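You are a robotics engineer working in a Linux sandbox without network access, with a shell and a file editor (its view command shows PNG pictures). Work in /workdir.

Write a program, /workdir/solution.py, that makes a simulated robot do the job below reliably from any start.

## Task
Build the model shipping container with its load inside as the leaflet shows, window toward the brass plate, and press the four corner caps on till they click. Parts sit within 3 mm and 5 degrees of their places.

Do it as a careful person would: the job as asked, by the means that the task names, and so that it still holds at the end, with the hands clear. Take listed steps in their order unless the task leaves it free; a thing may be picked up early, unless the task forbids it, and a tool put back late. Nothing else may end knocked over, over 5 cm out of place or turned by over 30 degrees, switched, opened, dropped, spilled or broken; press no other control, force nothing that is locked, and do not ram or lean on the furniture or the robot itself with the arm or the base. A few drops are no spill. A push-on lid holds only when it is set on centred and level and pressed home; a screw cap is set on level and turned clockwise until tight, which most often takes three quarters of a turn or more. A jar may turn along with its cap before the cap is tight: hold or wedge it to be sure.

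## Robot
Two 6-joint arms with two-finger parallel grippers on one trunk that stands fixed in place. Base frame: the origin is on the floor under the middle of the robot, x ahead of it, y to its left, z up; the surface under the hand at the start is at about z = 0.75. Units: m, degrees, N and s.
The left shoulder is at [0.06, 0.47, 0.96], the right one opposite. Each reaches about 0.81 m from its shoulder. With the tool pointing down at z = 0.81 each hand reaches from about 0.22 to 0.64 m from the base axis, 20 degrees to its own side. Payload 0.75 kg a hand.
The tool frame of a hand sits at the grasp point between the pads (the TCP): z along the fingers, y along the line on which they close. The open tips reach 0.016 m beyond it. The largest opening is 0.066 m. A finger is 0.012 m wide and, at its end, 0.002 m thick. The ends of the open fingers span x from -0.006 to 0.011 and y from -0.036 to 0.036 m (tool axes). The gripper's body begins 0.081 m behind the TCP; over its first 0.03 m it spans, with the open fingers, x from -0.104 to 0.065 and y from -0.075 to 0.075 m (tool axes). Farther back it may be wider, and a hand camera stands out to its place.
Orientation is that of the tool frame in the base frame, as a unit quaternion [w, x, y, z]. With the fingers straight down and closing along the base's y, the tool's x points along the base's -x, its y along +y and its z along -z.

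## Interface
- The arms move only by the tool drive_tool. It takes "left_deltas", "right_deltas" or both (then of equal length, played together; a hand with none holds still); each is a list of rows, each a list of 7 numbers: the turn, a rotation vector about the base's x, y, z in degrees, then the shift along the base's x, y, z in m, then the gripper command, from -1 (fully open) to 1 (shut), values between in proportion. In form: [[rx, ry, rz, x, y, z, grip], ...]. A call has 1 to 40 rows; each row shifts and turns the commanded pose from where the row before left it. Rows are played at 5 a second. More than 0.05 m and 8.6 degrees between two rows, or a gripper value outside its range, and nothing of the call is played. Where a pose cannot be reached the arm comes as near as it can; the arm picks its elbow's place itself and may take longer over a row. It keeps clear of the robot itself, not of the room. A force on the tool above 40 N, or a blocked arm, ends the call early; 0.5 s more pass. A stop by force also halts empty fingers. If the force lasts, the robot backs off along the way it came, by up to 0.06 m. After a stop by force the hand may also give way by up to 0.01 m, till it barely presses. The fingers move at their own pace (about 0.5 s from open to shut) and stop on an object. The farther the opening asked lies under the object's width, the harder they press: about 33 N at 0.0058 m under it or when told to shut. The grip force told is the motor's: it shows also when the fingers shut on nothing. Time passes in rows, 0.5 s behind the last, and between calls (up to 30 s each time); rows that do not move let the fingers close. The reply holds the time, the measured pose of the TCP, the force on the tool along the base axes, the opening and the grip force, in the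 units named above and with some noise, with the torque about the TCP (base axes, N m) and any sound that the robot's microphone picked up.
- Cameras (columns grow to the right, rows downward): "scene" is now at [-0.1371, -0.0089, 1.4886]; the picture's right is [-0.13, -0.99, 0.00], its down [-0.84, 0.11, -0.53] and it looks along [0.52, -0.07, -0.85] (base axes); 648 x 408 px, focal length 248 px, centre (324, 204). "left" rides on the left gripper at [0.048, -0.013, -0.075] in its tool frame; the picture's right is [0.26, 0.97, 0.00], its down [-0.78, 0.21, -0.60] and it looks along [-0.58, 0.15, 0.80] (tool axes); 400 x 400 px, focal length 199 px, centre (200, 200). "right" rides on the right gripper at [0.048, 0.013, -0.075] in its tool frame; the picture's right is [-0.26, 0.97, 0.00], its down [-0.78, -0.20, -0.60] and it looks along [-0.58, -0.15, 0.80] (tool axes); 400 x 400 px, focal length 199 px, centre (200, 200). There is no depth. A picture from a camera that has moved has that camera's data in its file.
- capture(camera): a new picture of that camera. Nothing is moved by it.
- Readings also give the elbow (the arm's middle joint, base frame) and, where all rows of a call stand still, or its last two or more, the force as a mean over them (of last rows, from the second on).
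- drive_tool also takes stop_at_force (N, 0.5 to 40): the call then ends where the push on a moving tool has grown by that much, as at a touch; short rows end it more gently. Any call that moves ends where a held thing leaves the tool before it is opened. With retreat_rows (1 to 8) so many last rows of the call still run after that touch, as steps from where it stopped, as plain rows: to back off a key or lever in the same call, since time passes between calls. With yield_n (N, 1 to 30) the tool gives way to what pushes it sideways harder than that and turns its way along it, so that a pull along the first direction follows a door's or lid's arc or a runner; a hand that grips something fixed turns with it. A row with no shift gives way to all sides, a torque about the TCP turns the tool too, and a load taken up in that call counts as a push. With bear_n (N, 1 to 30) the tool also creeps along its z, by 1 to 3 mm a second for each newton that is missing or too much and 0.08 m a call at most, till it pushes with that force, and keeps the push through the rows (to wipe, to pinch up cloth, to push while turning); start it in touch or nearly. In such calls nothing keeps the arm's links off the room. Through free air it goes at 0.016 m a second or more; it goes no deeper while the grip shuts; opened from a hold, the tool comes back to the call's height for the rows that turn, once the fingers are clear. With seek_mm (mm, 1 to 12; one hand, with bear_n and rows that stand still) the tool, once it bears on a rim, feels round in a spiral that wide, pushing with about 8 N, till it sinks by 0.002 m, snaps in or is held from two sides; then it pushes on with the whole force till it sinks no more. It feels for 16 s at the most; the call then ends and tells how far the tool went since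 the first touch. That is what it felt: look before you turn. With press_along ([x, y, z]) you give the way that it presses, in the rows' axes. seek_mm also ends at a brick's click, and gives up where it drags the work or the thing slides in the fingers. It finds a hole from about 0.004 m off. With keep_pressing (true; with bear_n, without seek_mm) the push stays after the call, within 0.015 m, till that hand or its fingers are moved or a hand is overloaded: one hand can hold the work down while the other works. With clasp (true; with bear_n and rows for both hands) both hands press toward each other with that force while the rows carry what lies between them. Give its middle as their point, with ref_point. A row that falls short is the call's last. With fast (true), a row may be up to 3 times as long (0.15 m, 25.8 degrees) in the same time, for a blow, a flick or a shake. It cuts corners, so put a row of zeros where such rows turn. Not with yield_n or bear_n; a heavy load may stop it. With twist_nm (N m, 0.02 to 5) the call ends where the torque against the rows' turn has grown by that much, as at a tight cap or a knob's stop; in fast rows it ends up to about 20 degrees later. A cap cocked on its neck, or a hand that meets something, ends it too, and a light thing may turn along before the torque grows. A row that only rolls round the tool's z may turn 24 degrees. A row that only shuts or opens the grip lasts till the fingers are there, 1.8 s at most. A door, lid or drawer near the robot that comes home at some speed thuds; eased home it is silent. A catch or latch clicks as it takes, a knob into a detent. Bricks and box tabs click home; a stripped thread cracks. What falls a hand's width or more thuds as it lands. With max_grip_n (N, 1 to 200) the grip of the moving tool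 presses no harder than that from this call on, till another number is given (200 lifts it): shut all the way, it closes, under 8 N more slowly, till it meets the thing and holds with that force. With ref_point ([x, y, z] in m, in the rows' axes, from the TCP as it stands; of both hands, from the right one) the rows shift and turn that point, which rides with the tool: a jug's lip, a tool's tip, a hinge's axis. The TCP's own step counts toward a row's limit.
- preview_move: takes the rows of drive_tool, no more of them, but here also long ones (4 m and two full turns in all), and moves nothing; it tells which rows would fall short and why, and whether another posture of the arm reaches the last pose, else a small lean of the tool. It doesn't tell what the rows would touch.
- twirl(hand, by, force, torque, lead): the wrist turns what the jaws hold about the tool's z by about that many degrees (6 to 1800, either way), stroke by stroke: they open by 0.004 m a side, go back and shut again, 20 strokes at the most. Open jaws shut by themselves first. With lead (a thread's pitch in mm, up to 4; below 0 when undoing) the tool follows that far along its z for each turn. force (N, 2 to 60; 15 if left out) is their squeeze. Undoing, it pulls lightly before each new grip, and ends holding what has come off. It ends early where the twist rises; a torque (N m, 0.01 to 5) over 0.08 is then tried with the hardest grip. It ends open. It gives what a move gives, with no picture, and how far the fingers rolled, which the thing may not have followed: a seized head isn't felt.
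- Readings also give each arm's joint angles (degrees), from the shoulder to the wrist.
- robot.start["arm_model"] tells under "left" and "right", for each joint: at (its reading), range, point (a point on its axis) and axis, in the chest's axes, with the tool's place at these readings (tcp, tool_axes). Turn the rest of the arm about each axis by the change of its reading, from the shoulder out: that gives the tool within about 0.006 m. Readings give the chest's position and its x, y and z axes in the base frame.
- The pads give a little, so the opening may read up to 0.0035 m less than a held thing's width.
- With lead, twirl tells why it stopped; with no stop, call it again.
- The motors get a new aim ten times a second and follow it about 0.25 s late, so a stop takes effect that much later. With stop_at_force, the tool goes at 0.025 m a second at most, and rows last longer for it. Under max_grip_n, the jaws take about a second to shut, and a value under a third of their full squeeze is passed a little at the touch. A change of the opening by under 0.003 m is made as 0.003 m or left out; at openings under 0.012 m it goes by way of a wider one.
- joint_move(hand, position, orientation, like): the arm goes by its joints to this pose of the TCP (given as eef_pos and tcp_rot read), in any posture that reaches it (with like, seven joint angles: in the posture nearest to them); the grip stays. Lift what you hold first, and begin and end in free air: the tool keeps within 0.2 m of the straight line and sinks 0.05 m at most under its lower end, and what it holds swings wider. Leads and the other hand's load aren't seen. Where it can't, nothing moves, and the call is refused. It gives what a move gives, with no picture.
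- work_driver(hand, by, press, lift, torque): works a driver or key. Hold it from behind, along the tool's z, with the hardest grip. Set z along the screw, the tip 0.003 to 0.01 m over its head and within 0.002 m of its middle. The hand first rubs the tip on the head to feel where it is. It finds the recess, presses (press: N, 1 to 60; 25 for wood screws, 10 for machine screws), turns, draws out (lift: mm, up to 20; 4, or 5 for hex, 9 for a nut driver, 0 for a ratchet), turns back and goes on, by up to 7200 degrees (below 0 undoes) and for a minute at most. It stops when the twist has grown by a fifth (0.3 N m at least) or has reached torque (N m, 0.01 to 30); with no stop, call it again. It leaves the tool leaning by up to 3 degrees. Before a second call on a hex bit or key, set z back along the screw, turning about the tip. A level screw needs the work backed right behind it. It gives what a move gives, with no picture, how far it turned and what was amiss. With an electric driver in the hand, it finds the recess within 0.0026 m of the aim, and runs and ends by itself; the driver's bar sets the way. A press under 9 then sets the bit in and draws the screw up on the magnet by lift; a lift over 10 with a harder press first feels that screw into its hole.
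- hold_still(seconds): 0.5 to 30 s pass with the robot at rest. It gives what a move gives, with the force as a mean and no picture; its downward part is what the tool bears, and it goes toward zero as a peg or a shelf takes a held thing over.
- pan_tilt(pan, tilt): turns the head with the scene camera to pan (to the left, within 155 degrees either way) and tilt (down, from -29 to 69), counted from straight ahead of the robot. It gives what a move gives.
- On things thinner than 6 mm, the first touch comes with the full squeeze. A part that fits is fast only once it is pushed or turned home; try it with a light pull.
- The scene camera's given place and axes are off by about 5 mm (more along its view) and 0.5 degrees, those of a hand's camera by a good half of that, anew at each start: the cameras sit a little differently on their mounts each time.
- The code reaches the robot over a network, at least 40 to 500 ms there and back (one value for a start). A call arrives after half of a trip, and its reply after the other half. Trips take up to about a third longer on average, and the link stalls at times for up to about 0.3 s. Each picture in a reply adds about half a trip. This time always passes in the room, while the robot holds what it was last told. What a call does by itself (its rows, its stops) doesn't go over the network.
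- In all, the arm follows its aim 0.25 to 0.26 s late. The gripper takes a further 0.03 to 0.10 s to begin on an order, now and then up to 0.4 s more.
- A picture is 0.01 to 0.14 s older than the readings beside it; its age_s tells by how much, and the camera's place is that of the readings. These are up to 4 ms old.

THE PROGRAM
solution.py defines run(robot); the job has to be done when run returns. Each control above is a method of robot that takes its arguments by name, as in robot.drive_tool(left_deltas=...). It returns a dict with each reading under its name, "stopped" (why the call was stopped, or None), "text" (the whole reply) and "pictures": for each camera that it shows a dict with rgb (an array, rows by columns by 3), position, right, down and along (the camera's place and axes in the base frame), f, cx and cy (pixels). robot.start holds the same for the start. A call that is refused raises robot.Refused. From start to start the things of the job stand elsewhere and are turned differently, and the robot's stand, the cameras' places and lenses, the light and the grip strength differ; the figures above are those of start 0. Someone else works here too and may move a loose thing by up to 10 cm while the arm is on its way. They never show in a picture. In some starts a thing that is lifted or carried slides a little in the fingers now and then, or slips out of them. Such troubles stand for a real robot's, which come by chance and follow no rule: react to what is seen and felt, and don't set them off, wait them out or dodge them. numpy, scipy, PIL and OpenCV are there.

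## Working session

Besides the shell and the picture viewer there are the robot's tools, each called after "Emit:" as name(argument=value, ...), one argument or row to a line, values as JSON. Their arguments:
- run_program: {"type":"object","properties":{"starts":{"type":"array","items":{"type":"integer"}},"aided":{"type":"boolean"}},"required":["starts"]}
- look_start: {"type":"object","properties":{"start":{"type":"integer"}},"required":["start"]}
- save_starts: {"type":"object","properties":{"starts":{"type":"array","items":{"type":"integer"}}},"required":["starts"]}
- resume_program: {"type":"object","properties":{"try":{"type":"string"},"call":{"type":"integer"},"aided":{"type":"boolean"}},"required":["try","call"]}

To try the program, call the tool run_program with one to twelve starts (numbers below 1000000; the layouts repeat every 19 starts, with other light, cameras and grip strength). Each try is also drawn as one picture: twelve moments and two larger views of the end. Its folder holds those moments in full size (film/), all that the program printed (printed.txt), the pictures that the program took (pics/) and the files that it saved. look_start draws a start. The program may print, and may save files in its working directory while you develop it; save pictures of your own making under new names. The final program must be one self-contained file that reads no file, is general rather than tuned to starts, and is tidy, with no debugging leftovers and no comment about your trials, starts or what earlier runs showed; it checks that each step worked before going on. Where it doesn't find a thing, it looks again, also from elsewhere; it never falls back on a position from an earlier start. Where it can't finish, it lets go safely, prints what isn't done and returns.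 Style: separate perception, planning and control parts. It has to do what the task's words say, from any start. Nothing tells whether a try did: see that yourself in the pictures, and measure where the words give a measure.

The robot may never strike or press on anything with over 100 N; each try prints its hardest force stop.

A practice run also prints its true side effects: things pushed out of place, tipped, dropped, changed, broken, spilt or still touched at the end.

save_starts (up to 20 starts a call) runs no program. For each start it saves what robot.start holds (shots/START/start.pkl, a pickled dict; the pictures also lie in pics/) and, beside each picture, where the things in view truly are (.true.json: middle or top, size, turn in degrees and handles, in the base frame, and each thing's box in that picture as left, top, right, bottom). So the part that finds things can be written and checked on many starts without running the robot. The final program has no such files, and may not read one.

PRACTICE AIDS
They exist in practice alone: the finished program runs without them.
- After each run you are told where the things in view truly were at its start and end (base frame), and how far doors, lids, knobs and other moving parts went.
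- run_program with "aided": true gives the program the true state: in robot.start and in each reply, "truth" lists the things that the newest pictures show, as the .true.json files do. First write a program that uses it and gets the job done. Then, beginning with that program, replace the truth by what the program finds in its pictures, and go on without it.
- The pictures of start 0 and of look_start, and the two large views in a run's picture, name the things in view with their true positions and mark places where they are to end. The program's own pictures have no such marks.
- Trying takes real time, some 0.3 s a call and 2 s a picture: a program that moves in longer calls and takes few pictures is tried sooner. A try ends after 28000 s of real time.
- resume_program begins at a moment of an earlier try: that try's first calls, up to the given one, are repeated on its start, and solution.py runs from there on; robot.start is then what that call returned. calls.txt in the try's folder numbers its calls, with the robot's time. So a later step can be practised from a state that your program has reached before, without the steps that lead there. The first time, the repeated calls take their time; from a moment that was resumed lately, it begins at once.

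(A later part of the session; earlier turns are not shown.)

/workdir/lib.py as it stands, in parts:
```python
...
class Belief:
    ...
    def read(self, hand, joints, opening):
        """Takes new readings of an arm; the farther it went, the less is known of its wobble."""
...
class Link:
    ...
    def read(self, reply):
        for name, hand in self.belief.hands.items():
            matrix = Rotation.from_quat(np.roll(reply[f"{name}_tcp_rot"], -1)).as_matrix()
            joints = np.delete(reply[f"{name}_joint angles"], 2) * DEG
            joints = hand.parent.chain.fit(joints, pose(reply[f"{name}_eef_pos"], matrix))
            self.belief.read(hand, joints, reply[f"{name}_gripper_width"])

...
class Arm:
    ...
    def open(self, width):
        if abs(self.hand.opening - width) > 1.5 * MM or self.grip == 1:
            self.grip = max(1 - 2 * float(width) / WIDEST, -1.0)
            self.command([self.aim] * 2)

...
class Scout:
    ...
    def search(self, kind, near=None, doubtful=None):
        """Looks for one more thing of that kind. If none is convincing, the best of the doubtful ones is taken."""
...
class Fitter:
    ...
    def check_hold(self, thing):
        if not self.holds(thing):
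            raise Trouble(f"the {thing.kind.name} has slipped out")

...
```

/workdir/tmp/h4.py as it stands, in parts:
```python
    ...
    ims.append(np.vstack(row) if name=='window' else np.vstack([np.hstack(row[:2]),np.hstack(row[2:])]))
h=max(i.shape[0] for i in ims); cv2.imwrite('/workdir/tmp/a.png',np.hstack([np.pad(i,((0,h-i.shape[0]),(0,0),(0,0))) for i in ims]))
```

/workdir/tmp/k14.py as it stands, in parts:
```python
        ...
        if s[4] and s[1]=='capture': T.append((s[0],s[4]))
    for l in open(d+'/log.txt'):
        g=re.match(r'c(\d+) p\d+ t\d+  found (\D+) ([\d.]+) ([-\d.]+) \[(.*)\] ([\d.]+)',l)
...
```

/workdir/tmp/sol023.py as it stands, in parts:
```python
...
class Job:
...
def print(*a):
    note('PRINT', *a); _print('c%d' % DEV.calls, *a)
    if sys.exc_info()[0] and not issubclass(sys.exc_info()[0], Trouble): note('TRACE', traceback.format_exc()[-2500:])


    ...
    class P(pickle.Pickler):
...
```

Emit:
run_program(
  starts=[88,89,90,91,92,93,94,95,96,97,98,99],
)

```text
start 88: the program ran to its end; ended at 1619 s after 722 calls; force stops 0; side effects: none; picture: runs/024_start88/film.png
truly, at the start (base frame, m): model plinth middle [0.497, -0.054, 0.811], turned -91.0 degrees; model pallet middle [0.364, 0.372, 0.77], turned -146.0 degrees; model pallet middle [0.383, 0.288, 0.77], turned 83.0 degrees; model pallet middle [0.443, -0.272, 0.77], turned -84.0 degrees; model fruit bin middle [0.328, 0.15, 0.778], turned -158.0 degrees; model fruit bin middle [0.436, -0.341, 0.778], turned 85.0 degrees; model marble block middle [0.474, -0.404, 0.785], turned -112.0 degrees; model drum middle [0.335, -0.252, 0.786], turned 76.0 degrees; corner post middle [0.455, 0.357, 0.804], turned -92.0 degrees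; corner post middle [0.534, -0.455, 0.804], turned -84.0 degrees; corner post middle [0.454, 0.304, 0.804], turned -92.0 degrees; corner post middle [0.526, -0.385, 0.804], turned -84.0 degrees; long ribbed wall middle [0.622, -0.345, 0.796], turned -84.0 degrees; short ribbed wall middle [0.45, 0.169, 0.796], turned -92.0 degrees; door panel middle [0.514, -0.281, 0.796], turned -84.0 degrees; window panel middle [0.572, -0.35, 0.796], turned -84.0 degrees
truly, at the end (base frame, m): model plinth middle [0.342, -0.049, 0.811], turned -86.0 degrees; model pallet middle [0.342, -0.048, 0.776], turned 94.0 degrees; model pallet middle [0.338, 0.015, 0.776], turned 4.0 degrees; model pallet middle [0.345, -0.112, 0.776], turned 4.0 degrees; model fruit bin middle [0.338, 0.016, 0.795], turned -176.0 degrees; model marble block middle [0.342, -0.048, 0.802], turned 4.0 degrees; model drum middle [0.345, -0.112, 0.803], turned 91.0 degrees; corner post middle [0.292, 0.061, 0.815], turned -177.0 degrees; corner post middle [0.306, -0.164, 0.815], turned 3.0 degrees; window panel middle [0.299, -0.051, 0.815], turned -86.0 degrees; container roof middle [0.341, -0.049, 0.869], turned -87.0 degrees; corner cap middle [0.378, 0.067, 0.87], turned 143.0 degrees; corner cap middle [0.392, -0.159, 0.87], turned -66.0 degrees; corner cap middle [0.306, -0.164, 0.87], turned 132.0 degrees; corner cap middle [0.292, 0.061, 0.87], turned -104.0 degrees; right model board middle [0.494, -0.359, 0.763], turned -84.0 degrees
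Trouble: the right arm was stopped (stopped in row 16 (right hand): the held thing left the tool; the commanded pose is now the measured one).
The container is built.

start 89: the program ran to its end; ended at 1929 s after 771 calls; force stops 0; side effects: none; picture: runs/024_start89/film.png
truly, at the start (base frame, m): model plinth middle [0.492, -0.058, 0.811], turned -93.0 degrees; model pallet middle [0.33, 0.322, 0.768], turned -113.0 degrees; model pallet middle [0.325, 0.206, 0.769], turned 64.0 degrees; model pallet middle [0.337, -0.313, 0.77], turned -70.0 degrees; model fruit bin middle [0.306, 0.111, 0.772], turned 126.0 degrees; model fruit bin middle [0.438, -0.346, 0.778], turned -90.0 degrees; model marble block middle [0.43, -0.433, 0.785], turned 83.0 degrees; model drum middle [0.373, -0.172, 0.768], turned 3.0 degrees; corner post middle [0.466, 0.343, 0.804], turned -93.0 degrees; corner post middle [0.508, -0.45, 0.804], turned -90.0 degrees; corner post middle [0.463, 0.29, 0.804], turned -93.0 degrees; corner post middle [0.508, -0.38, 0.804], turned -90.0 degrees; long ribbed wall middle [0.608, -0.35, 0.796], turned -90.0 degrees; short ribbed wall middle [0.456, 0.156, 0.796], turned -93.0 degrees; door panel middle [0.508, -0.275, 0.796], turned -90.0 degrees; window panel middle [0.558, -0.35, 0.796], turned -90.0 degrees
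truly, at the end (base frame, m): model plinth middle [0.414, -0.055, 0.811], turned -65.0 degrees; model pallet middle [0.415, -0.055, 0.776], turned 25.0 degrees; model pallet middle [0.387, 0.002, 0.776], turned 25.0 degrees; model pallet middle [0.441, -0.114, 0.776], turned -65.0 degrees; model fruit bin middle [0.387, 0.003, 0.795], turned -65.0 degrees; model marble block middle [0.415, -0.054, 0.802], turned 115.0 degrees; corner post middle [0.406, 0.065, 0.815], turned -155.0 degrees; corner post middle [0.422, -0.176, 0.815], turned -66.0 degrees; corner post middle [0.329, 0.03, 0.815], turned -155.0 degrees; corner post middle [0.5, -0.14, 0.815], turned -65.0 degrees; long ribbed wall middle [0.453, -0.037, 0.815], turned -65.0 degrees; short ribbed wall middle [0.367, 0.047, 0.815], turned 25.0 degrees; window panel middle [0.375, -0.073, 0.815], turned -65.0 degrees; container roof middle [0.415, -0.056, 0.869], turned -65.0 degrees; corner cap middle [0.407, 0.065, 0.87], turned -6.0 degrees; corner cap middle [0.328, 0.029, 0.87], turned -104.0 degrees
Trouble: the right arm was stopped (stopped in row 30 (right hand): the held thing left the tool; the commanded pose is now the measured one).
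Trouble: the right arm was stopped (stopped in row 14 (right hand): the held thing left the tool; the commanded pose is now the measured one).
The container is built.

start 90: the program ran to its end; ended at 2407 s after 912 calls; force stops 0; side effects: none; picture: runs/024_start90/film.png
truly, at the start (base frame, m): model plinth middle [0.501, 0.016, 0.811], turned 26.0 degrees; model pallet middle [0.34, 0.486, 0.768], turned 27.0 degrees; model pallet middle [0.406, 0.306, 0.77], turned -12.0 degrees; model pallet middle [0.412, -0.187, 0.77], turned -75.0 degrees; model fruit bin middle [0.322, 0.192, 0.766], turned 170.0 degrees; model fruit bin middle [0.426, -0.264, 0.778], turned -136.0 degrees; model marble block middle [0.424, -0.333, 0.785], turned -90.0 degrees; model drum middle [0.334, -0.185, 0.786], turned 99.0 degrees; corner post middle [0.458, 0.458, 0.804], turned -90.0 degrees; corner post middle [0.494, -0.351, 0.804], turned -90.0 degrees; corner post middle [0.458, 0.405, 0.804], turned -90.0 degrees; corner post middle [0.494, -0.281, 0.804], turned -90.0 degrees; long ribbed wall middle [0.594, -0.252, 0.796], turned -90.0 degrees; short ribbed wall middle [0.458, 0.27, 0.796], turned -90.0 degrees; door panel middle [0.495, -0.176, 0.796], turned -90.0 degrees; window panel middle [0.544, -0.251, 0.796], turned -90.0 degrees
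truly, at the end (base frame, m): model plinth middle [0.388, -0.001, 0.811], turned 6.0 degrees; corner post middle [0.272, 0.029, 0.815], turned -174.0 degrees; corner post middle [0.497, 0.053, 0.815], turned -174.0 degrees; corner post middle [0.281, -0.055, 0.815], turned 6.0 degrees; long ribbed wall middle [0.384, 0.041, 0.815], turned -174.0 degrees; short ribbed wall middle [0.276, -0.013, 0.815], turned -84.0 degrees; container roof middle [0.388, -0.001, 0.869], turned 6.0 degrees; corner cap middle [0.496, 0.053, 0.87], turned -115.0 degrees; corner cap middle [0.271, 0.03, 0.87], turned -91.0 degrees; corner cap middle [0.28, -0.056, 0.87], turned -15.0 degrees; left model board middle [0.478, 0.35, 0.763], turned -90.0 degrees; right model board middle [0.475, -0.248, 0.763], turned -92.0 degrees
Trouble: the fingers missed the door.
The container is built.

start 91: the program ran to its end; ended at 1880 s after 781 calls; force stops 0; side effects: none; picture: runs/024_start91/film.png
truly, at the start (base frame, m): model plinth middle [0.521, -0.049, 0.811], turned -99.0 degrees; model pallet middle [0.335, 0.364, 0.77], turned 51.0 degrees; model pallet middle [0.34, 0.252, 0.77], turned 73.0 degrees; model pallet middle [0.466, -0.248, 0.77], turned 96.0 degrees; model fruit bin middle [0.309, 0.134, 0.772], turned 171.0 degrees; model fruit bin middle [0.438, -0.346, 0.778], turned -90.0 degrees; model marble block middle [0.438, -0.432, 0.785], turned -90.0 degrees; model drum middle [0.361, -0.224, 0.786], turned -29.0 degrees; corner post middle [0.458, 0.358, 0.804], turned -90.0 degrees; corner post middle [0.508, -0.45, 0.804], turned -90.0 degrees; corner post middle [0.458, 0.305, 0.804], turned -90.0 degrees; corner post middle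 [0.508, -0.38, 0.804], turned -90.0 degrees; long ribbed wall middle [0.608, -0.35, 0.796], turned -90.0 degrees; short ribbed wall middle [0.458, 0.17, 0.796], turned -90.0 degrees; door panel middle [0.508, -0.275, 0.796], turned -90.0 degrees; window panel middle [0.558, -0.35, 0.796], turned -90.0 degrees
truly, at the end (base frame, m): model plinth middle [0.393, -0.059, 0.811], turned -87.0 degrees; model pallet middle [0.393, -0.059, 0.776], turned -87.0 degrees; model pallet middle [0.389, 0.005, 0.776], turned 3.0 degrees; model pallet middle [0.396, -0.123, 0.776], turned 93.0 degrees; model fruit bin middle [0.389, 0.004, 0.795], turned 3.0 degrees; model marble block middle [0.393, -0.059, 0.802], turned 3.0 degrees; model drum middle [0.395, -0.123, 0.803], turned -26.0 degrees; corner post middle [0.344, 0.051, 0.815], turned -177.0 degrees; corner post middle [0.356, -0.174, 0.815], turned -87.0 degrees; window panel middle [0.35, -0.061, 0.815], turned -87.0 degrees; container roof middle [0.392, -0.059, 0.869], turned -87.0 degrees; corner cap middle [0.429, 0.056, 0.87], turned 91.0 degrees; corner cap middle [0.356, -0.174, 0.87], turned 128.0 degrees; corner cap middle [0.344, 0.052, 0.87], turned 8.0 degrees; corner cap middle [0.442, -0.169, 0.87], turned -153.0 degrees; right model board middle [0.481, -0.351, 0.763], turned -90.0 degrees
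Trouble: the left arm was stopped (stopped in row 40 (left hand): the held thing left the tool; the commanded pose is now the measured one).
The container is built.

start 92: the program ran to its end; ended at 1999 s after 847 calls; force stops 0; side effects: none; picture: runs/024_start92/film.png
truly, at the start (base frame, m): model plinth middle [0.503, -0.01, 0.811], turned -23.0 degrees; model pallet middle [0.34, 0.398, 0.77], turned 104.0 degrees; model pallet middle [0.334, 0.29, 0.77], turned -72.0 degrees; model pallet middle [0.465, -0.209, 0.77], turned -17.0 degrees; model fruit bin middle [0.358, 0.175, 0.778], turned 67.0 degrees; model fruit bin middle [0.439, -0.286, 0.778], turned -92.0 degrees; model marble block middle [0.436, -0.372, 0.785], turned -92.0 degrees; model drum middle [0.363, -0.196, 0.786], turned -92.0 degrees; corner post middle [0.434, 0.389, 0.804], turned -90.0 degrees; corner post middle [0.506, -0.392, 0.804], turned -92.0 degrees; corner post middle [0.434, 0.336, 0.804], turned -90.0 degrees; corner post middle [0.508, -0.322, 0.804], turned -92.0 degrees; long ribbed wall middle [0.609, -0.295, 0.796], turned -92.0 degrees; short ribbed wall middle [0.435, 0.201, 0.796], turned -90.0 degrees; door panel middle [0.511, -0.217, 0.796], turned -92.0 degrees; window panel middle [0.559, -0.294, 0.796], turned -92.0 degrees
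truly, at the end (base frame, m): model plinth middle [0.395, -0.051, 0.811], turned -7.0 degrees; corner post middle [0.288, 0.004, 0.815], turned 173.0 degrees; corner post middle [0.512, -0.022, 0.815], turned 83.0 degrees; corner post middle [0.278, -0.081, 0.815], turned 174.0 degrees; long ribbed wall middle [0.4, -0.009, 0.815], turned 173.0 degrees; short ribbed wall middle [0.283, -0.038, 0.815], turned -96.0 degrees; container roof middle [0.395, -0.051, 0.869], turned 173.0 degrees; corner cap middle [0.288, 0.004, 0.87], turned -50.0 degrees; corner cap middle [0.502, -0.107, 0.87], turned -67.0 degrees; corner cap middle [0.278, -0.081, 0.87], turned 130.0 degrees; corner cap middle [0.512, -0.022, 0.87], turned -85.0 degrees; left model board middle [0.455, 0.281, 0.763], turned -90.0 degrees; right model board middle [0.48, -0.291, 0.763], turned -92.0 degrees
Trouble: the left arm was stopped (stopped in row 15 (left hand): the held thing left the tool; the commanded pose is now the measured one).
The container is built.

start 93: the program ran to its end; ended at 1664 s after 733 calls; force stops 0; side effects: none; picture: runs/024_start93/film.png
truly, at the start (base frame, m): model plinth middle [0.508, -0.105, 0.811], turned -84.0 degrees; model pallet middle [0.368, 0.259, 0.77], turned 120.0 degrees; model pallet middle [0.43, 0.122, 0.77], turned -21.0 degrees; model pallet middle [0.354, -0.518, 0.77], turned 14.0 degrees; model fruit bin middle [0.357, 0.087, 0.778], turned -13.0 degrees; model fruit bin middle [0.438, -0.396, 0.778], turned -90.0 degrees; model marble block middle [0.438, -0.482, 0.785], turned -90.0 degrees; model drum middle [0.396, -0.331, 0.786], turned -118.0 degrees; corner post middle [0.474, 0.294, 0.804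], turned -89.0 degrees; corner post middle [0.508, -0.5, 0.804], turned -90.0 degrees; corner post middle [0.475, 0.241, 0.804], turned -89.0 degrees; corner post middle [0.508, -0.43, 0.804], turned -90.0 degrees; long ribbed wall middle [0.608, -0.4, 0.796], turned -90.0 degrees; short ribbed wall middle [0.478, 0.106, 0.796], turned -89.0 degrees; door panel middle [0.508, -0.325, 0.796], turned -90.0 degrees; window panel middle [0.558, -0.4, 0.796], turned -90.0 degrees
truly, at the end (base frame, m): model plinth middle [0.347, -0.09, 0.811], turned -88.0 degrees; model pallet middle [0.347, -0.09, 0.776], turned 2.0 degrees; model pallet middle [0.344, -0.026, 0.776], turned -88.0 degrees; model pallet middle [0.35, -0.154, 0.776], turned 93.0 degrees; model fruit bin middle [0.345, -0.026, 0.795], turned 2.0 degrees; model marble block middle [0.347, -0.089, 0.802], turned 2.0 degrees; corner post middle [0.3, 0.021, 0.815], turned -178.0 degrees; corner post middle [0.309, -0.204, 0.815], turned 2.0 degrees; window panel middle [0.304, -0.092, 0.815], turned -88.0 degrees; container roof middle [0.347, -0.09, 0.869], turned -88.0 degrees; corner cap middle [0.386, 0.025, 0.87], turned -25.0 degrees; corner cap middle [0.395, -0.201, 0.87], turned -112.0 degrees; corner cap middle [0.309, -0.205, 0.87], turned -50.0 degrees; corner cap middle [0.3, 0.021, 0.87], turned -90.0 degrees; right model board middle [0.48, -0.4, 0.763], turned -90.0 degrees
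While sliding the plinth, the model has been moved.
The container is built.

start 94: the program ran to its end; ended at 1808 s after 810 calls; force stops 0; side effects: none; picture: runs/024_start94/film.png
truly, at the start (base frame, m): model plinth middle [0.455, -0.105, 0.811], turned -97.0 degrees; model pallet middle [0.299, 0.303, 0.77], turned -110.0 degrees; model pallet middle [0.331, 0.218, 0.77], turned -70.0 degrees; model pallet middle [0.388, -0.308, 0.77], turned -90.0 degrees; model fruit bin middle [0.328, 0.142, 0.778], turned -22.0 degrees; model fruit bin middle [0.388, -0.396, 0.778], turned -90.0 degrees; model marble block middle [0.413, -0.472, 0.785], turned -7.0 degrees; model drum middle [0.232, -0.49, 0.768], turned -89.0 degrees; corner post middle [0.408, 0.308, 0.804], turned -90.0 degrees; corner post middle [0.458, -0.5, 0.804], turned -90.0 degrees; corner post middle [0.408, 0.255, 0.804], turned -90.0 degrees; corner post middle [0.458, -0.43, 0.804], turned -90.0 degrees; long ribbed wall middle [0.558, -0.4, 0.796], turned -90.0 degrees; short ribbed wall middle [0.408, 0.12, 0.796], turned -90.0 degrees; door panel middle [0.458, -0.325, 0.796], turned -90.0 degrees; window panel middle [0.508, -0.4, 0.796], turned -90.0 degrees
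truly, at the end (base frame, m): model plinth middle [0.379, -0.085, 0.811], turned -74.0 degrees; model pallet middle [0.379, -0.085, 0.776], turned -74.0 degrees; model pallet middle [0.36, -0.024, 0.776], turned -74.0 degrees; model pallet middle [0.396, -0.147, 0.776], turned -74.0 degrees; model fruit bin middle [0.361, -0.024, 0.795], turned -74.0 degrees; model marble block middle [0.379, -0.084, 0.802], turned 16.0 degrees; model drum middle [0.396, -0.146, 0.803], turned -83.0 degrees; corner post middle [0.388, 0.035, 0.815], turned -164.0 degrees; corner post middle [0.452, -0.181, 0.815], turned -74.0 degrees; corner post middle [0.306, 0.011, 0.815], turned -164.0 degrees; corner post middle [0.369, -0.205, 0.815], turned -74.0 degrees; short ribbed wall middle [0.347, 0.023, 0.815], turned 16.0 degrees; door panel middle [0.41, -0.193, 0.815], turned -164.0 degrees; window panel middle [0.338, -0.097, 0.815], turned -74.0 degrees; container roof middle [0.379, -0.086, 0.869], turned -74.0 degrees; corner cap middle [0.388, 0.035, 0.87], turned 164.0 degrees
The container is built.

start 95: the program ran to its end; ended at 1929 s after 796 calls; force stops 0; side effects: none; picture: runs/024_start95/film.png
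truly, at the start (base frame, m): model plinth middle [0.552, -0.051, 0.811], turned -96.0 degrees; model pallet middle [0.372, 0.29, 0.77], turned -28.0 degrees; model pallet middle [0.356, 0.107, 0.766], turned 1.0 degrees; model pallet middle [0.437, -0.262, 0.77], turned -90.0 degrees; model fruit bin middle [0.345, 0.206, 0.778], turned -118.0 degrees; model fruit bin middle [0.437, -0.35, 0.778], turned -90.0 degrees; model marble block middle [0.462, -0.421, 0.785], turned -88.0 degrees; model drum middle [0.376, -0.243, 0.786], turned -4.0 degrees; corner post middle [0.458, 0.358, 0.804], turned -90.0 degrees; corner post middle [0.508, -0.453, 0.804], turned -90.0 degrees; corner post middle [0.458, 0.305, 0.804], turned -90.0 degrees; corner post middle [0.507, -0.383, 0.804], turned -90.0 degrees; long ribbed wall middle [0.607, -0.353, 0.796], turned -90.0 degrees; short ribbed wall middle [0.458, 0.17, 0.796], turned -90.0 degrees; door panel middle [0.507, -0.278, 0.796], turned -90.0 degrees; window panel middle [0.557, -0.353, 0.796], turned -90.0 degrees
truly, at the end (base frame, m): model plinth middle [0.381, -0.041, 0.811], turned -72.0 degrees; model pallet middle [0.361, 0.02, 0.776], turned -71.0 degrees; model pallet middle [0.381, -0.042, 0.776], turned 18.0 degrees; model pallet middle [0.401, -0.102, 0.776], turned -71.0 degrees; model fruit bin middle [0.361, 0.02, 0.795], turned -71.0 degrees; model marble block middle [0.381, -0.041, 0.802], turned -72.0 degrees; model drum middle [0.401, -0.103, 0.803], turned 12.0 degrees; corner post middle [0.386, 0.08, 0.815], turned -161.0 degrees; corner post middle [0.458, -0.134, 0.815], turned -71.0 degrees; corner post middle [0.305, 0.052, 0.815], turned -161.0 degrees; corner post middle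 [0.376, -0.162, 0.815], turned -72.0 degrees; long ribbed wall middle [0.422, -0.028, 0.815], turned -72.0 degrees; window panel middle [0.341, -0.055, 0.815], turned -72.0 degrees; container roof middle [0.381, -0.041, 0.869], turned -72.0 degrees; corner cap middle [0.387, 0.08, 0.87], turned -117.0 degrees; corner cap middle [0.305, 0.052, 0.87], turned -154.0 degrees
The container is built.

start 96: the program ran to its end; ended at 1758 s after 783 calls; force stops 0; side effects: none; picture: runs/024_start96/film.png
truly, at the start (base frame, m): model plinth middle [0.491, -0.066, 0.811], turned 5.0 degrees; model pallet middle [0.404, 0.358, 0.77], turned 13.0 degrees; model pallet middle [0.352, 0.245, 0.77], turned 51.0 degrees; model pallet middle [0.453, -0.212, 0.768], turned 39.0 degrees; model fruit bin middle [0.307, 0.098, 0.766], turned -20.0 degrees; model fruit bin middle [0.438, -0.346, 0.778], turned -90.0 degrees; model marble block middle [0.438, -0.432, 0.785], turned -90.0 degrees; model drum middle [0.375, -0.279, 0.786], turned 145.0 degrees; corner post middle [0.458, 0.358, 0.804], turned -90.0 degrees; corner post middle [0.508, -0.45, 0.804], turned -90.0 degrees; corner post middle [0.458, 0.305, 0.804], turned -90.0 degrees; corner post middle [0.508, -0.38, 0.804], turned -90.0 degrees; long ribbed wall middle [0.608, -0.35, 0.796], turned -90.0 degrees; short ribbed wall middle [0.458, 0.17, 0.796], turned -90.0 degrees; door panel middle [0.508, -0.275, 0.796], turned -90.0 degrees; window panel middle [0.558, -0.35, 0.796], turned -90.0 degrees
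truly, at the end (base frame, m): model plinth middle [0.401, -0.06, 0.811], turned -14.0 degrees; corner post middle [0.28, -0.075, 0.815], turned 166.0 degrees; corner post middle [0.52, -0.046, 0.815], turned 166.0 degrees; corner post middle [0.302, 0.008, 0.815], turned 166.0 degrees; long ribbed wall middle [0.411, -0.019, 0.815], turned 166.0 degrees; short ribbed wall middle [0.291, -0.033, 0.815], turned -104.0 degrees; container roof middle [0.401, -0.061, 0.869], turned -14.0 degrees; corner cap middle [0.301, 0.008, 0.87], turned -161.0 degrees; corner cap middle [0.281, -0.075, 0.87], turned 12.0 degrees; corner cap middle [0.5, -0.129, 0.87], turned 39.0 degrees; corner cap middle [0.521, -0.046, 0.87], turned 89.0 degrees; right model board middle [0.48, -0.351, 0.763], turned -90.0 degrees; left model board middle [0.478, 0.25, 0.763], turned -90.0 degrees
The container is built.

start 97: the program ran to its end; ended at 2740 s after 1174 calls; force stops 0; side effects: none; picture: runs/024_start97/film.png
truly, at the start (base frame, m): model plinth middle [0.5, 0.018, 0.811], turned 22.0 degrees; model pallet middle [0.367, 0.463, 0.768], turned -59.0 degrees; model pallet middle [0.333, 0.296, 0.77], turned -171.0 degrees; model pallet middle [0.425, -0.163, 0.77], turned -78.0 degrees; model fruit bin middle [0.558, 0.255, 0.778], turned -175.0 degrees; model fruit bin middle [0.438, -0.246, 0.778], turned -90.0 degrees; model marble block middle [0.441, -0.304, 0.785], turned 98.0 degrees; model drum middle [0.36, -0.158, 0.786], turned -90.0 degrees; corner post middle [0.425, 0.443, 0.804], turned -83.0 degrees; corner post middle [0.508, -0.35, 0.804], turned -90.0 degrees; corner post middle [0.432, 0.39, 0.804], turned -83.0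 degrees; corner post middle [0.508, -0.28, 0.804], turned -90.0 degrees; long ribbed wall middle [0.608, -0.25, 0.796], turned -90.0 degrees; short ribbed wall middle [0.449, 0.256, 0.796], turned -83.0 degrees; door panel middle [0.508, -0.175, 0.796], turned -90.0 degrees; window panel middle [0.558, -0.25, 0.796], turned -90.0 degrees
truly, at the end (base frame, m): model plinth middle [0.389, -0.015, 0.811], turned 6.0 degrees; corner post middle [0.497, 0.038, 0.815], turned 5.0 degrees; corner post middle [0.281, -0.069, 0.815], turned 6.0 degrees; corner post middle [0.273, 0.016, 0.815], turned -175.0 degrees; long ribbed wall middle [0.385, 0.027, 0.815], turned -174.0 degrees; short ribbed wall middle [0.277, -0.027, 0.815], turned -85.0 degrees; container roof middle [0.388, -0.015, 0.869], turned 6.0 degrees; corner cap middle [0.497, 0.039, 0.87], turned -14.0 degrees; corner cap middle [0.281, -0.069, 0.87], turned -120.0 degrees; corner cap middle [0.272, 0.016, 0.87], turned 83.0 degrees; corner cap middle [0.506, -0.047, 0.87], turned -152.0 degrees; left model board middle [0.459, 0.338, 0.763], turned -83.0 degrees; right model board middle [0.48, -0.25, 0.763], turned -90.0 degrees
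Trouble: the left arm was stopped (stopped in row 40 (left hand): the held thing left the tool; the commanded pose is now the measured one).
The container is built.

start 98: the program ran to its end; ended at 2003 s after 932 calls; force stops 0; side effects: none; picture: runs/024_start98/film.png
truly, at the start (base frame, m): model plinth middle [0.462, -0.141, 0.811], turned -85.0 degrees; model pallet middle [0.346, 0.258, 0.77], turned -123.0 degrees; model pallet middle [0.328, 0.154, 0.77], turned -90.0 degrees; model pallet middle [0.396, -0.346, 0.77], turned -94.0 degrees; model fruit bin middle [0.313, 0.085, 0.778], turned 88.0 degrees; model fruit bin middle [0.379, -0.422, 0.778], turned 73.0 degrees; model marble block middle [0.396, -0.491, 0.785], turned 24.0 degrees; model drum middle [0.331, -0.339, 0.786], turned -153.0 degrees; corner post middle [0.408, 0.258, 0.804], turned -90.0 degrees; corner post middle [0.451, -0.543, 0.804], turned -94.0 degrees; corner post middle [0.408, 0.205, 0.804], turned -90.0 degrees; corner post middle [0.457, -0.473, 0.804], turned -94.0 degrees; long ribbed wall middle [0.559, -0.451, 0.796], turned -94.0 degrees; short ribbed wall middle [0.408, 0.07, 0.796], turned -90.0 degrees; door panel middle [0.464, -0.369, 0.796], turned -94.0 degrees; window panel middle [0.509, -0.447, 0.796], turned -94.0 degrees
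truly, at the end (base frame, m): model plinth middle [0.29, -0.122, 0.811], turned -93.0 degrees; model pallet middle [0.289, -0.123, 0.776], turned 87.0 degrees; model pallet middle [0.293, -0.059, 0.776], turned -92.0 degrees; model pallet middle [0.287, -0.186, 0.776], turned -3.0 degrees; model fruit bin middle [0.293, -0.059, 0.795], turned 177.0 degrees; model marble block middle [0.29, -0.122, 0.802], turned 87.0 degrees; corner post middle [0.252, -0.008, 0.815], turned 177.0 degrees; corner post middle [0.327, -0.237, 0.815], turned -93.0 degrees; corner post middle [0.241, -0.233, 0.815], turned -93.0 degrees; window panel middle [0.247, -0.12, 0.815], turned -93.0 degrees; container roof middle [0.29, -0.122, 0.869], turned -93.0 degrees; corner cap middle [0.252, -0.007, 0.87], turned 100.0 degrees; corner cap middle [0.242, -0.233, 0.87], turned 3.0 degrees; corner cap middle [0.338, -0.011, 0.87], turned -152.0 degrees; corner cap middle [0.328, -0.237, 0.87], turned -74.0 degrees; right model board middle [0.431, -0.442, 0.763], turned -94.0 degrees
Trying again, as the cap does not go in.
Trouble: the cap does not go in.
The container is built.

start 99: the program ran to its end; ended at 1777 s after 701 calls; force stops 0; side effects: none; picture: runs/024_start99/film.png
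truly, at the start (base frame, m): model plinth middle [0.512, -0.059, 0.811], turned -95.0 degrees; model pallet middle [0.413, 0.346, 0.77], turned 84.0 degrees; model pallet middle [0.524, 0.139, 0.77], turned 122.0 degrees; model pallet middle [0.438, -0.258, 0.77], turned -90.0 degrees; model fruit bin middle [0.344, 0.151, 0.778], turned -77.0 degrees; model fruit bin middle [0.438, -0.346, 0.778], turned -90.0 degrees; model marble block middle [0.438, -0.432, 0.785], turned -90.0 degrees; model drum middle [0.279, -0.245, 0.768], turned -87.0 degrees; corner post middle [0.463, 0.359, 0.804], turned -94.0 degrees; corner post middle [0.508, -0.45, 0.804], turned -90.0 degrees; corner post middle [0.46, 0.306, 0.804], turned -94.0 degrees; corner post middle [0.508, -0.38, 0.804], turned -90.0 degrees; long ribbed wall middle [0.608, -0.35, 0.796], turned -90.0 degrees; short ribbed wall middle [0.451, 0.171, 0.796], turned -94.0 degrees; door panel middle [0.508, -0.275, 0.796], turned -90.0 degrees; window panel middle [0.558, -0.35, 0.796], turned -90.0 degrees
truly, at the end (base frame, m): model plinth middle [0.366, -0.047, 0.811], turned -97.0 degrees; model pallet middle [0.366, -0.046, 0.776], turned -7.0 degrees; model pallet middle [0.373, 0.016, 0.776], turned 83.0 degrees; model pallet middle [0.358, -0.111, 0.776], turned -7.0 degrees; model fruit bin middle [0.373, 0.017, 0.795], turned -7.0 degrees; model marble block middle [0.366, -0.046, 0.802], turned -7.0 degrees; model drum middle [0.359, -0.11, 0.803], turned 39.0 degrees; corner post middle [0.337, 0.07, 0.815], turned 173.0 degrees; corner post middle [0.31, -0.154, 0.815], turned -7.0 degrees; window panel middle [0.323, -0.042, 0.815], turned -97.0 degrees; container roof middle [0.366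, -0.048, 0.869], turned 83.0 degrees; corner cap middle [0.337, 0.07, 0.87], turned -172.0 degrees; corner cap middle [0.31, -0.154, 0.87], turned 44.0 degrees; corner cap middle [0.396, -0.164, 0.87], turned -29.0 degrees; right model board middle [0.478, -0.35, 0.763], turned -90.0 degrees; left model board middle [0.476, 0.25, 0.763], turned -94.0 degrees
The container is built.
```

```bash
cd /workdir; ls runs/024_start89 runs/024_start89/film; cat runs/024_start89/printed.txt | cut -c1-200; python3 - <<'E'
import cv2,numpy as np
ims=[]
for s in range(88,100):
    im=cv2.imread(f'/workdir/runs/024_start{s}/film.png'); print(im.shape,end=' ')
import glob
print(sorted(glob.glob('/workdir/runs/024_start89/pics/*'))[-6:])
E
```

```text
runs/024_start89:
calls.txt
film
film.png
pics
printed.txt
solution.py

runs/024_start89/film:
00_0s.png
01_52s.png
02_100s.png
03_198s.png
04_286s.png
05_452s.png
06_635s.png
07_932s.png
08_1092s.png
09_1348s.png
10_1578s.png
11_1929s.png
Trouble: the right arm was stopped (stopped in row 30 (right hand): the held thing left the tool; the commanded pose is now the measured one).
Trouble: the right arm was stopped (stopped in row 14 (right hand): the held thing left the tool; the commanded pose is now the measured one).
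The container is built.
(1000, 1280, 3) (1000, 1280, 3) (1000, 1280, 3) (1000, 1280, 3) (1000, 1280, 3) (1000, 1280, 3) (1000, 1280, 3) (1000, 1280, 3) (1000, 1280, 3) (1000, 1280, 3) (1000, 1280, 3) (1000, 1280, 3) ['/workdir/runs/024_start89/pics/816_left.json', '/workdir/runs/024_start89/pics/816_left.png', '/workdir/runs/024_start89/pics/823_right.json', '/workdir/runs/024_start89/pics/823_right.png', '/workdir/runs/024_start89/pics/824_left.json', '/workdir/runs/024_start89/pics/824_left.png']
```

```bash
cd /workdir && cat > tmp/m024.py <<'E'
import numpy as np
D={
88:"P 342 -49 -86|pallet 342 -48 776 94|pallet 338 15 776 4|pallet 345 -112 776 4|bin 338 16 795 -176|marble 342 -48 802 4|drum 345 -112 803 91|post 292 61 815 -177|post 306 -164 815 3|window 299 -51 815 -86|roof 341 -49 869 -87|cap 378 67 870 0|cap 392 -159 870 0|cap 306 -164 870 0|cap 292 61 870 0",
89:"P 414 -55 -65|pallet 415 -55 776 25|pallet 387 2 776 25|pallet 441 -114 776 -65|bin 387 3 795 -65|marble 415 -54 802 115|post 406 65 815 -155|post 422 -176 815 -66|post 329 30 815 -155|post 500 -140 815 -65|long 453 -37 815 -65|short 367 47 815 25|window 375 -73 815 -65|roof 415 -56 869 -65|cap 407 65 870 0|cap 328 29 870 0",
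90:"P 388 -1 6|post 272 29 815 -174|post 497 53 815 -174|post 281 -55 815 6|long 384 41 815 -174|short 276 -13 815 -84|roof 388 -1 869 6|cap 496 53 870 0|cap 271 30 870 0|cap 280 -56 870 0",
91:"P 393 -59 -87|pallet 393 -59 776 -87|pallet 389 5 776 3|pallet 396 -123 776 93|bin 389 4 795 3|marble 393 -59 802 3|drum 395 -123 803 0|post 344 51 815 -177|post 356 -174 815 -87|window 350 -61 815 -87|roof 392 -59 869 -87|cap 429 56 870 0|cap 356 -174 870 0|cap 344 52 870 0|cap 442 -169 870 0",
92:"P 395 -51 -7|post 288 4 815 173|post 512 -22 815 83|post 278 -81 815 174|long 400 -9 815 173|short 283 -38 815 -96|roof 395 -51 869 173|cap 288 4 870 0|cap 502 -107 870 0|cap 278 -81 870 0|cap 512 -22 870 0",
93:"P 347 -90 -88|pallet 347 -90 776 2|pallet 344 -26 776 -88|pallet 350 -154 776 93|bin 345 -26 795 2|marble 347 -89 802 2|post 300 21 815 -178|post 309 -204 815 2|window 304 -92 815 -88|roof 347 -90 869 -88|cap 386 25 870 0|cap 395 -201 870 0|cap 309 -205 870 0|cap 300 21 870 0",
94:"P 379 -85 -74|pallet 379 -85 776 -74|pallet 360 -24 776 -74|pallet 396 -147 776 -74|bin 361 -24 795 -74|marble 379 -84 802 16|drum 396 -146 803 0|post 388 35 815 -164|post 452 -181 815 -74|post 306 11 815 -164|post 369 -205 815 -74|short 347 23 815 16|door 410 -193 815 -164|window 338 -97 815 -74|roof 379 -86 869 -74|cap 388 35 870 0",
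95:"P 381 -41 -72|pallet 361 20 776 -71|pallet 381 -42 776 18|pallet 401 -102 776 -71|bin 361 20 795 -71|marble 381 -41 802 -72|drum 401 -103 803 0|post 386 80 815 -161|post 458 -134 815 -71|post 305 52 815 -161|post 376 -162 815 -72|long 422 -28 815 -72|window 341 -55 815 -72|roof 381 -41 869 -72|cap 387 80 870 0|cap 305 52 870 0",
96:"P 401 -60 -14|post 280 -75 815 166|post 520 -46 815 166|post 302 8 815 166|long 411 -19 815 166|short 291 -33 815 -104|roof 401 -61 869 -14|cap 301 8 870 0|cap 281 -75 870 0|cap 500 -129 870 0|cap 521 -46 870 0",
97:"P 389 -15 6|post 497 38 815 5|post 281 -69 815 6|post 273 16 815 -175|long 385 27 815 -174|short 277 -27 815 -85|roof 388 -15 869 6|cap 497 39 870 0|cap 281 -69 870 0|cap 272 16 870 0|cap 506 -47 870 0",
98:"P 290 -122 -93|pallet 289 -123 776 87|pallet 293 -59 776 -92|pallet 287 -186 776 -3|bin 293 -59 795 177|marble 290 -122 802 87|post 252 -8 815 177|post 327 -237 815 -93|post 241 -233 815 -93|window 247 -120 815 -93|roof 290 -122 869 -93|cap 252 -7 870 0|cap 242 -233 870 0|cap 338 -11 870 0|cap 328 -237 870 0",
99:"P 366 -47 -97|pallet 366 -46 776 -7|pallet 373 16 776 83|pallet 358 -111 776 -7|bin 373 17 795 -7|marble 366 -46 802 -7|drum 359 -110 803 0|post 337 70 815 173|post 310 -154 815 -7|window 323 -42 815 -97|roof 366 -48 869 83|cap 337 70 870 0|cap 310 -154 870 0|cap 396 -164 870 0"}
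R=[(x,y) for x in(-113,113) for y in(-43,43)]
NOM={'pallet':[(-64,0),(0,0),(64,0)],'bin':[(-64,0)],'marble':[(0,0)],'drum':[(64,0)],'post':R,'short':[(-113,0)],'long':[(0,43)],'door':[(113,0)],'window':[(0,-43)],'roof':[(0,0)],'cap':R}
for s,t in D.items():
    it=[x.split() for x in t.split('|')]; P=np.array(it[0][1:],float); e=[];a=[]
    for k,*v in it[1:]:
        v=np.array(v,float); q=complex(*(v[:2]-P[:2]))*np.exp(-1j*np.radians(P[2]))
        e.append(min(abs(q-complex(*n)) for n in NOM[k])); a.append(0 if k in('cap','drum') else abs((v[3]-P[2]+45)%90-45))
    print(s,len(e),'parts in view; worst %.1f mm %.0f deg'%(max(e),max(a)),'caps listed',sum(k[0]=='cap' for k in it))
E
python3 tmp/m024.py
python3 - <<'E'
import cv2,numpy as np,glob
tiles=[]
for s in range(88,100):
    im=cv2.imread(sorted(glob.glob(f'/workdir/runs/024_start{s}/film/*'))[-1]); 
    hsv=cv2.cvtColor(im,cv2.COLOR_BGR2HSV)
    h,w=im.shape[:2]
    m=((hsv[...,0]>98)&(hsv[...,0]<120)&(hsv[...,1]>110)&(hsv[...,2]>40)).astype(np.float32); m[:int(.4*h)]=0; m[:,:int(.3*w)]=0; m[:,int(.75*w):]=0
    y,x=np.unravel_index(cv2.GaussianBlur(m,(0,0),12).argmax(),m.shape)
    c=cv2.getRectSubPix(im,(130,110),(float(x),float(y)))
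    c=cv2.resize((255*(c/255.)**.7).astype(np.uint8),None,fx=3,fy=3,interpolation=cv2.INTER_CUBIC); cv2.putText(c,str(s),(5,25),0,.9,(0,255,255),2); tiles.append(c)
cv2.imwrite('/workdir/tmp/a.png',np.vstack([np.hstack(tiles[i:i+4]) for i in (0,4,8)]))
E
```

```text
88 14 parts in view; worst 1.7 mm 1 deg caps listed 4
89 15 parts in view; worst 1.9 mm 1 deg caps listed 2
90 9 parts in view; worst 1.3 mm 0 deg caps listed 3
91 14 parts in view; worst 1.4 mm 0 deg caps listed 4
92 10 parts in view; worst 1.5 mm 1 deg caps listed 4
93 13 parts in view; worst 1.2 mm 1 deg caps listed 4
94 15 parts in view; worst 1.5 mm 0 deg caps listed 1
95 15 parts in view; worst 1.7 mm 1 deg caps listed 2
96 10 parts in view; worst 1.3 mm 0 deg caps listed 4
97 10 parts in view; worst 1.6 mm 1 deg caps listed 4
98 14 parts in view; worst 1.5 mm 1 deg caps listed 4
99 13 parts in view; worst 1.2 mm 0 deg caps listed 3
```

View /workdir/tmp/a.png

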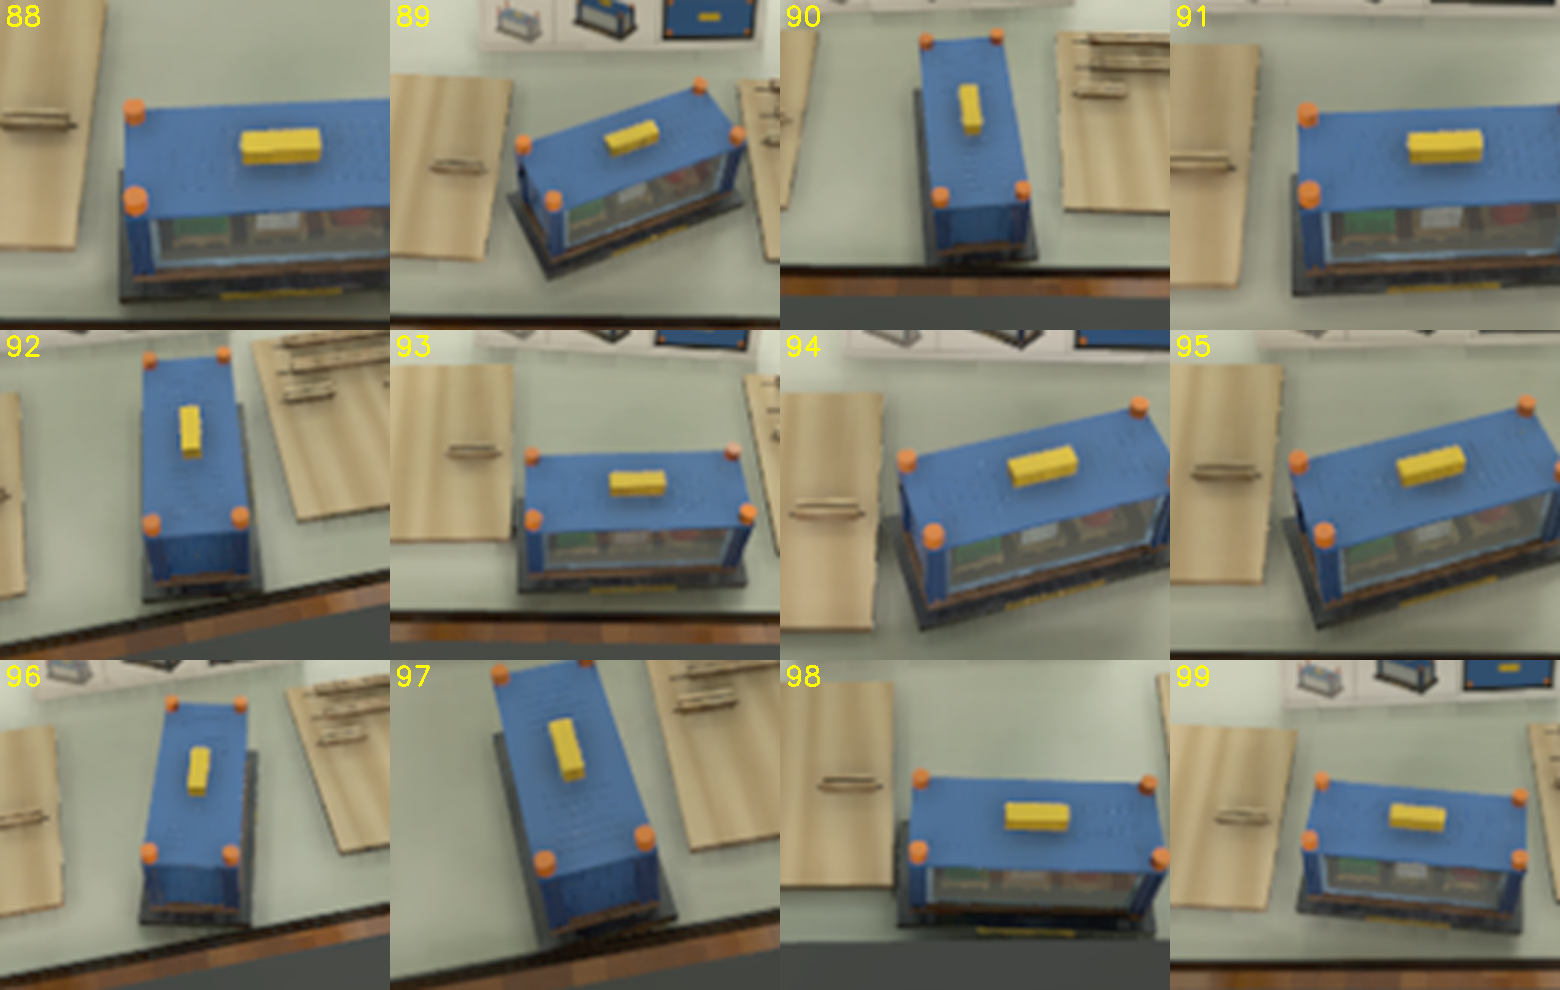

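```bash
cd /workdir && python3 - <<'E'
import cv2,numpy as np,glob
def crop(s,i):
    f=sorted(glob.glob(f'/workdir/runs/024_start{s}/film/*'))[i]; im=cv2.imread(f); h,w=im.shape[:2]
    c=cv2.getRectSubPix(im,(195,165),(w*.5,h*.6)); c=cv2.resize((255*(c/255.)**.7).astype(np.uint8),None,fx=2,fy=2,interpolation=cv2.INTER_CUBIC); cv2.putText(c,f'{s} {f.split("_")[-1][:-4]}',(5,25),0,.8,(0,255,255),2); return c
t=[crop(94,-1),crop(95,-1),crop(88,-1),crop(91,-1)]+[crop(s,8) for s in (90,92,96,97)]
cv2.imwrite('tmp/a.png',np.vstack([np.hstack(t[:4]),np.hstack(t[4:])]))
import re,collections
tot=collections.Counter(); lifts=collections.Counter()
for d in sorted(glob.glob('runs/01[89]_*')+glob.glob('runs/02[0-3]_*')):
    try: L=open(d+'/log.txt').read().splitlines()
    except: continue
    cur=None;n=0;ev=[]
    for l in L:
        m=re.search(r'  move (\w+( wall| block)?)',l)
        if m: cur=m.group(1)
        if '  shut ' in l and cur: n+=1; lifts[cur]+=1
        if 'PRINT' in l and ('left the tool' in l or 'slipped out' in l): ev.append(f'{cur}@{n}'); tot[cur]+=1
    if ev: print(d[5:],n,*ev)
print(tot,lifts)
E
```

```text
018_start20 21 window@14
018_start21 9 pallet@3 pallet@6
018_start32 6 pallet@3
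020_start33 16 bin@7 bin@8
020_start44 23 marble block@5 bin@8
020_start48 22 cap@18
021_start54 22 post@10 post@12
021_start57 26 pallet@1
021_start62 23 pallet@3
021_start63 16 marble block@5
022_start65 23 post@11 long wall@14
022_start67 22 pallet@2
022_start73 22 marble block@5
023_start76 22 pallet@3
023_start78 22 pallet@2
023_start82 25 marble block@5 post@9 cap@20
023_start86 21 marble block@5
Counter({'pallet': 8, 'marble block': 5, 'post': 4, 'bin': 3, 'cap': 2, 'window': 1, 'long wall': 1}) Counter({'cap': 233, 'post': 230, 'pallet': 210, 'bin': 117, 'marble block': 62, 'window': 60, 'long wall': 58, 'drum': 56, 'short wall': 56, 'door': 56, 'roof': 52})
```

View /workdir/tmp/a.png

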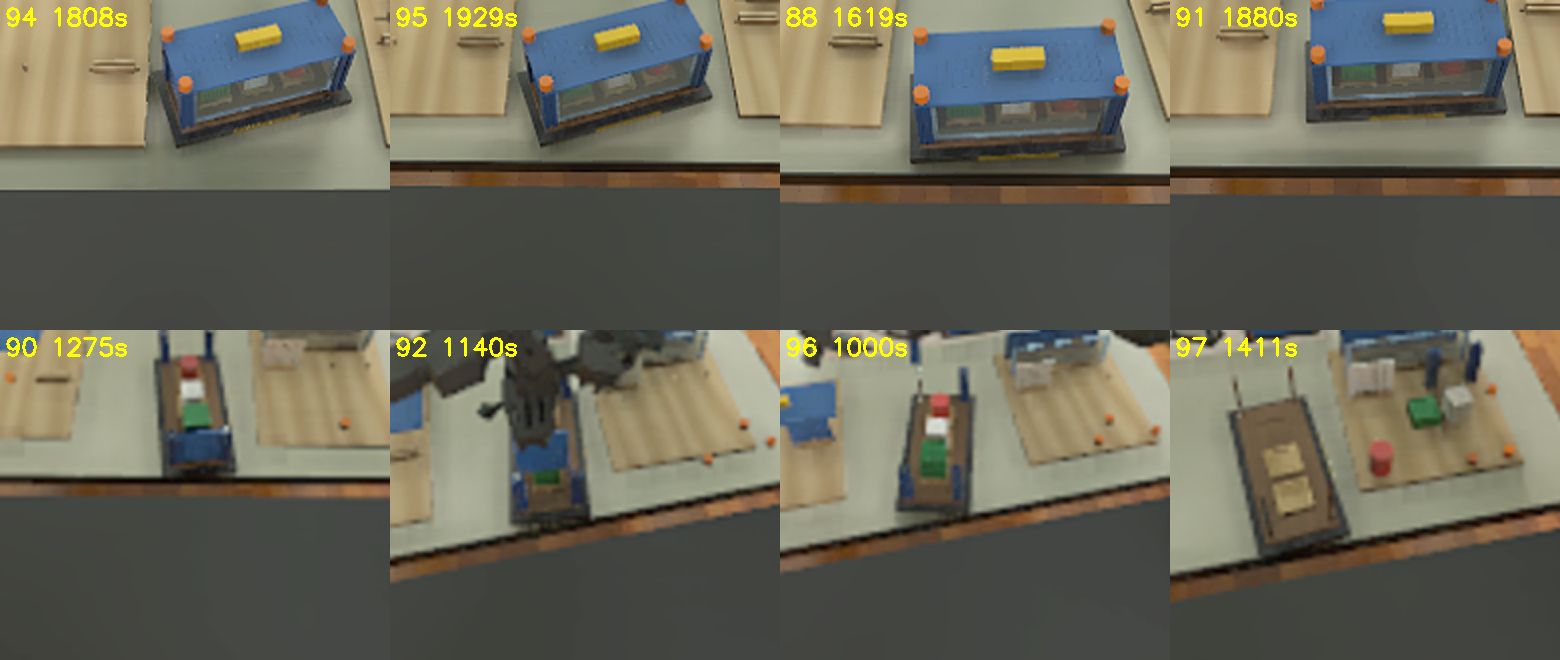

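```bash
cd /workdir && python3 - <<'E'
import cv2,numpy as np,glob
def crop(s,i):
    f=sorted(glob.glob(f'/workdir/runs/024_start{s}/film/*'))[i]; im=cv2.imread(f); h,w=im.shape[:2]
    c=cv2.getRectSubPix(im,(390,190),(w*.5,h*.52)); c=cv2.resize((255*(c/255.)**.7).astype(np.uint8),None,fx=1.33,fy=1.33,interpolation=cv2.INTER_CUBIC); cv2.putText(c,f'{s} {f.split("_")[-1][:-4]}',(5,25),0,.8,(0,255,255),2); return c
t=[crop(97,i) for i in (0,4,5,6,7,8,9,10)]+[crop(92,7)]
cv2.imwrite('tmp/a.png',np.vstack([np.hstack(t[i:i+3]) for i in (0,3,6)]))
E
grep -n "pan_tilt\|max_grip" runs/024_start97/calls.txt | cut -c1-60 | head -30; head -3 runs/024_start97/calls.txt | cut -c1-250
```

```text
3:3 4.9 s pan_tilt
285:285 661.5 s pan_tilt
348:348 831.5 s pan_tilt
412:412 986.6 s pan_tilt
475:475 1141.4 s pan_tilt
1 1.7 s joint_move
2 3.6 s joint_move
3 4.9 s pan_tilt
```

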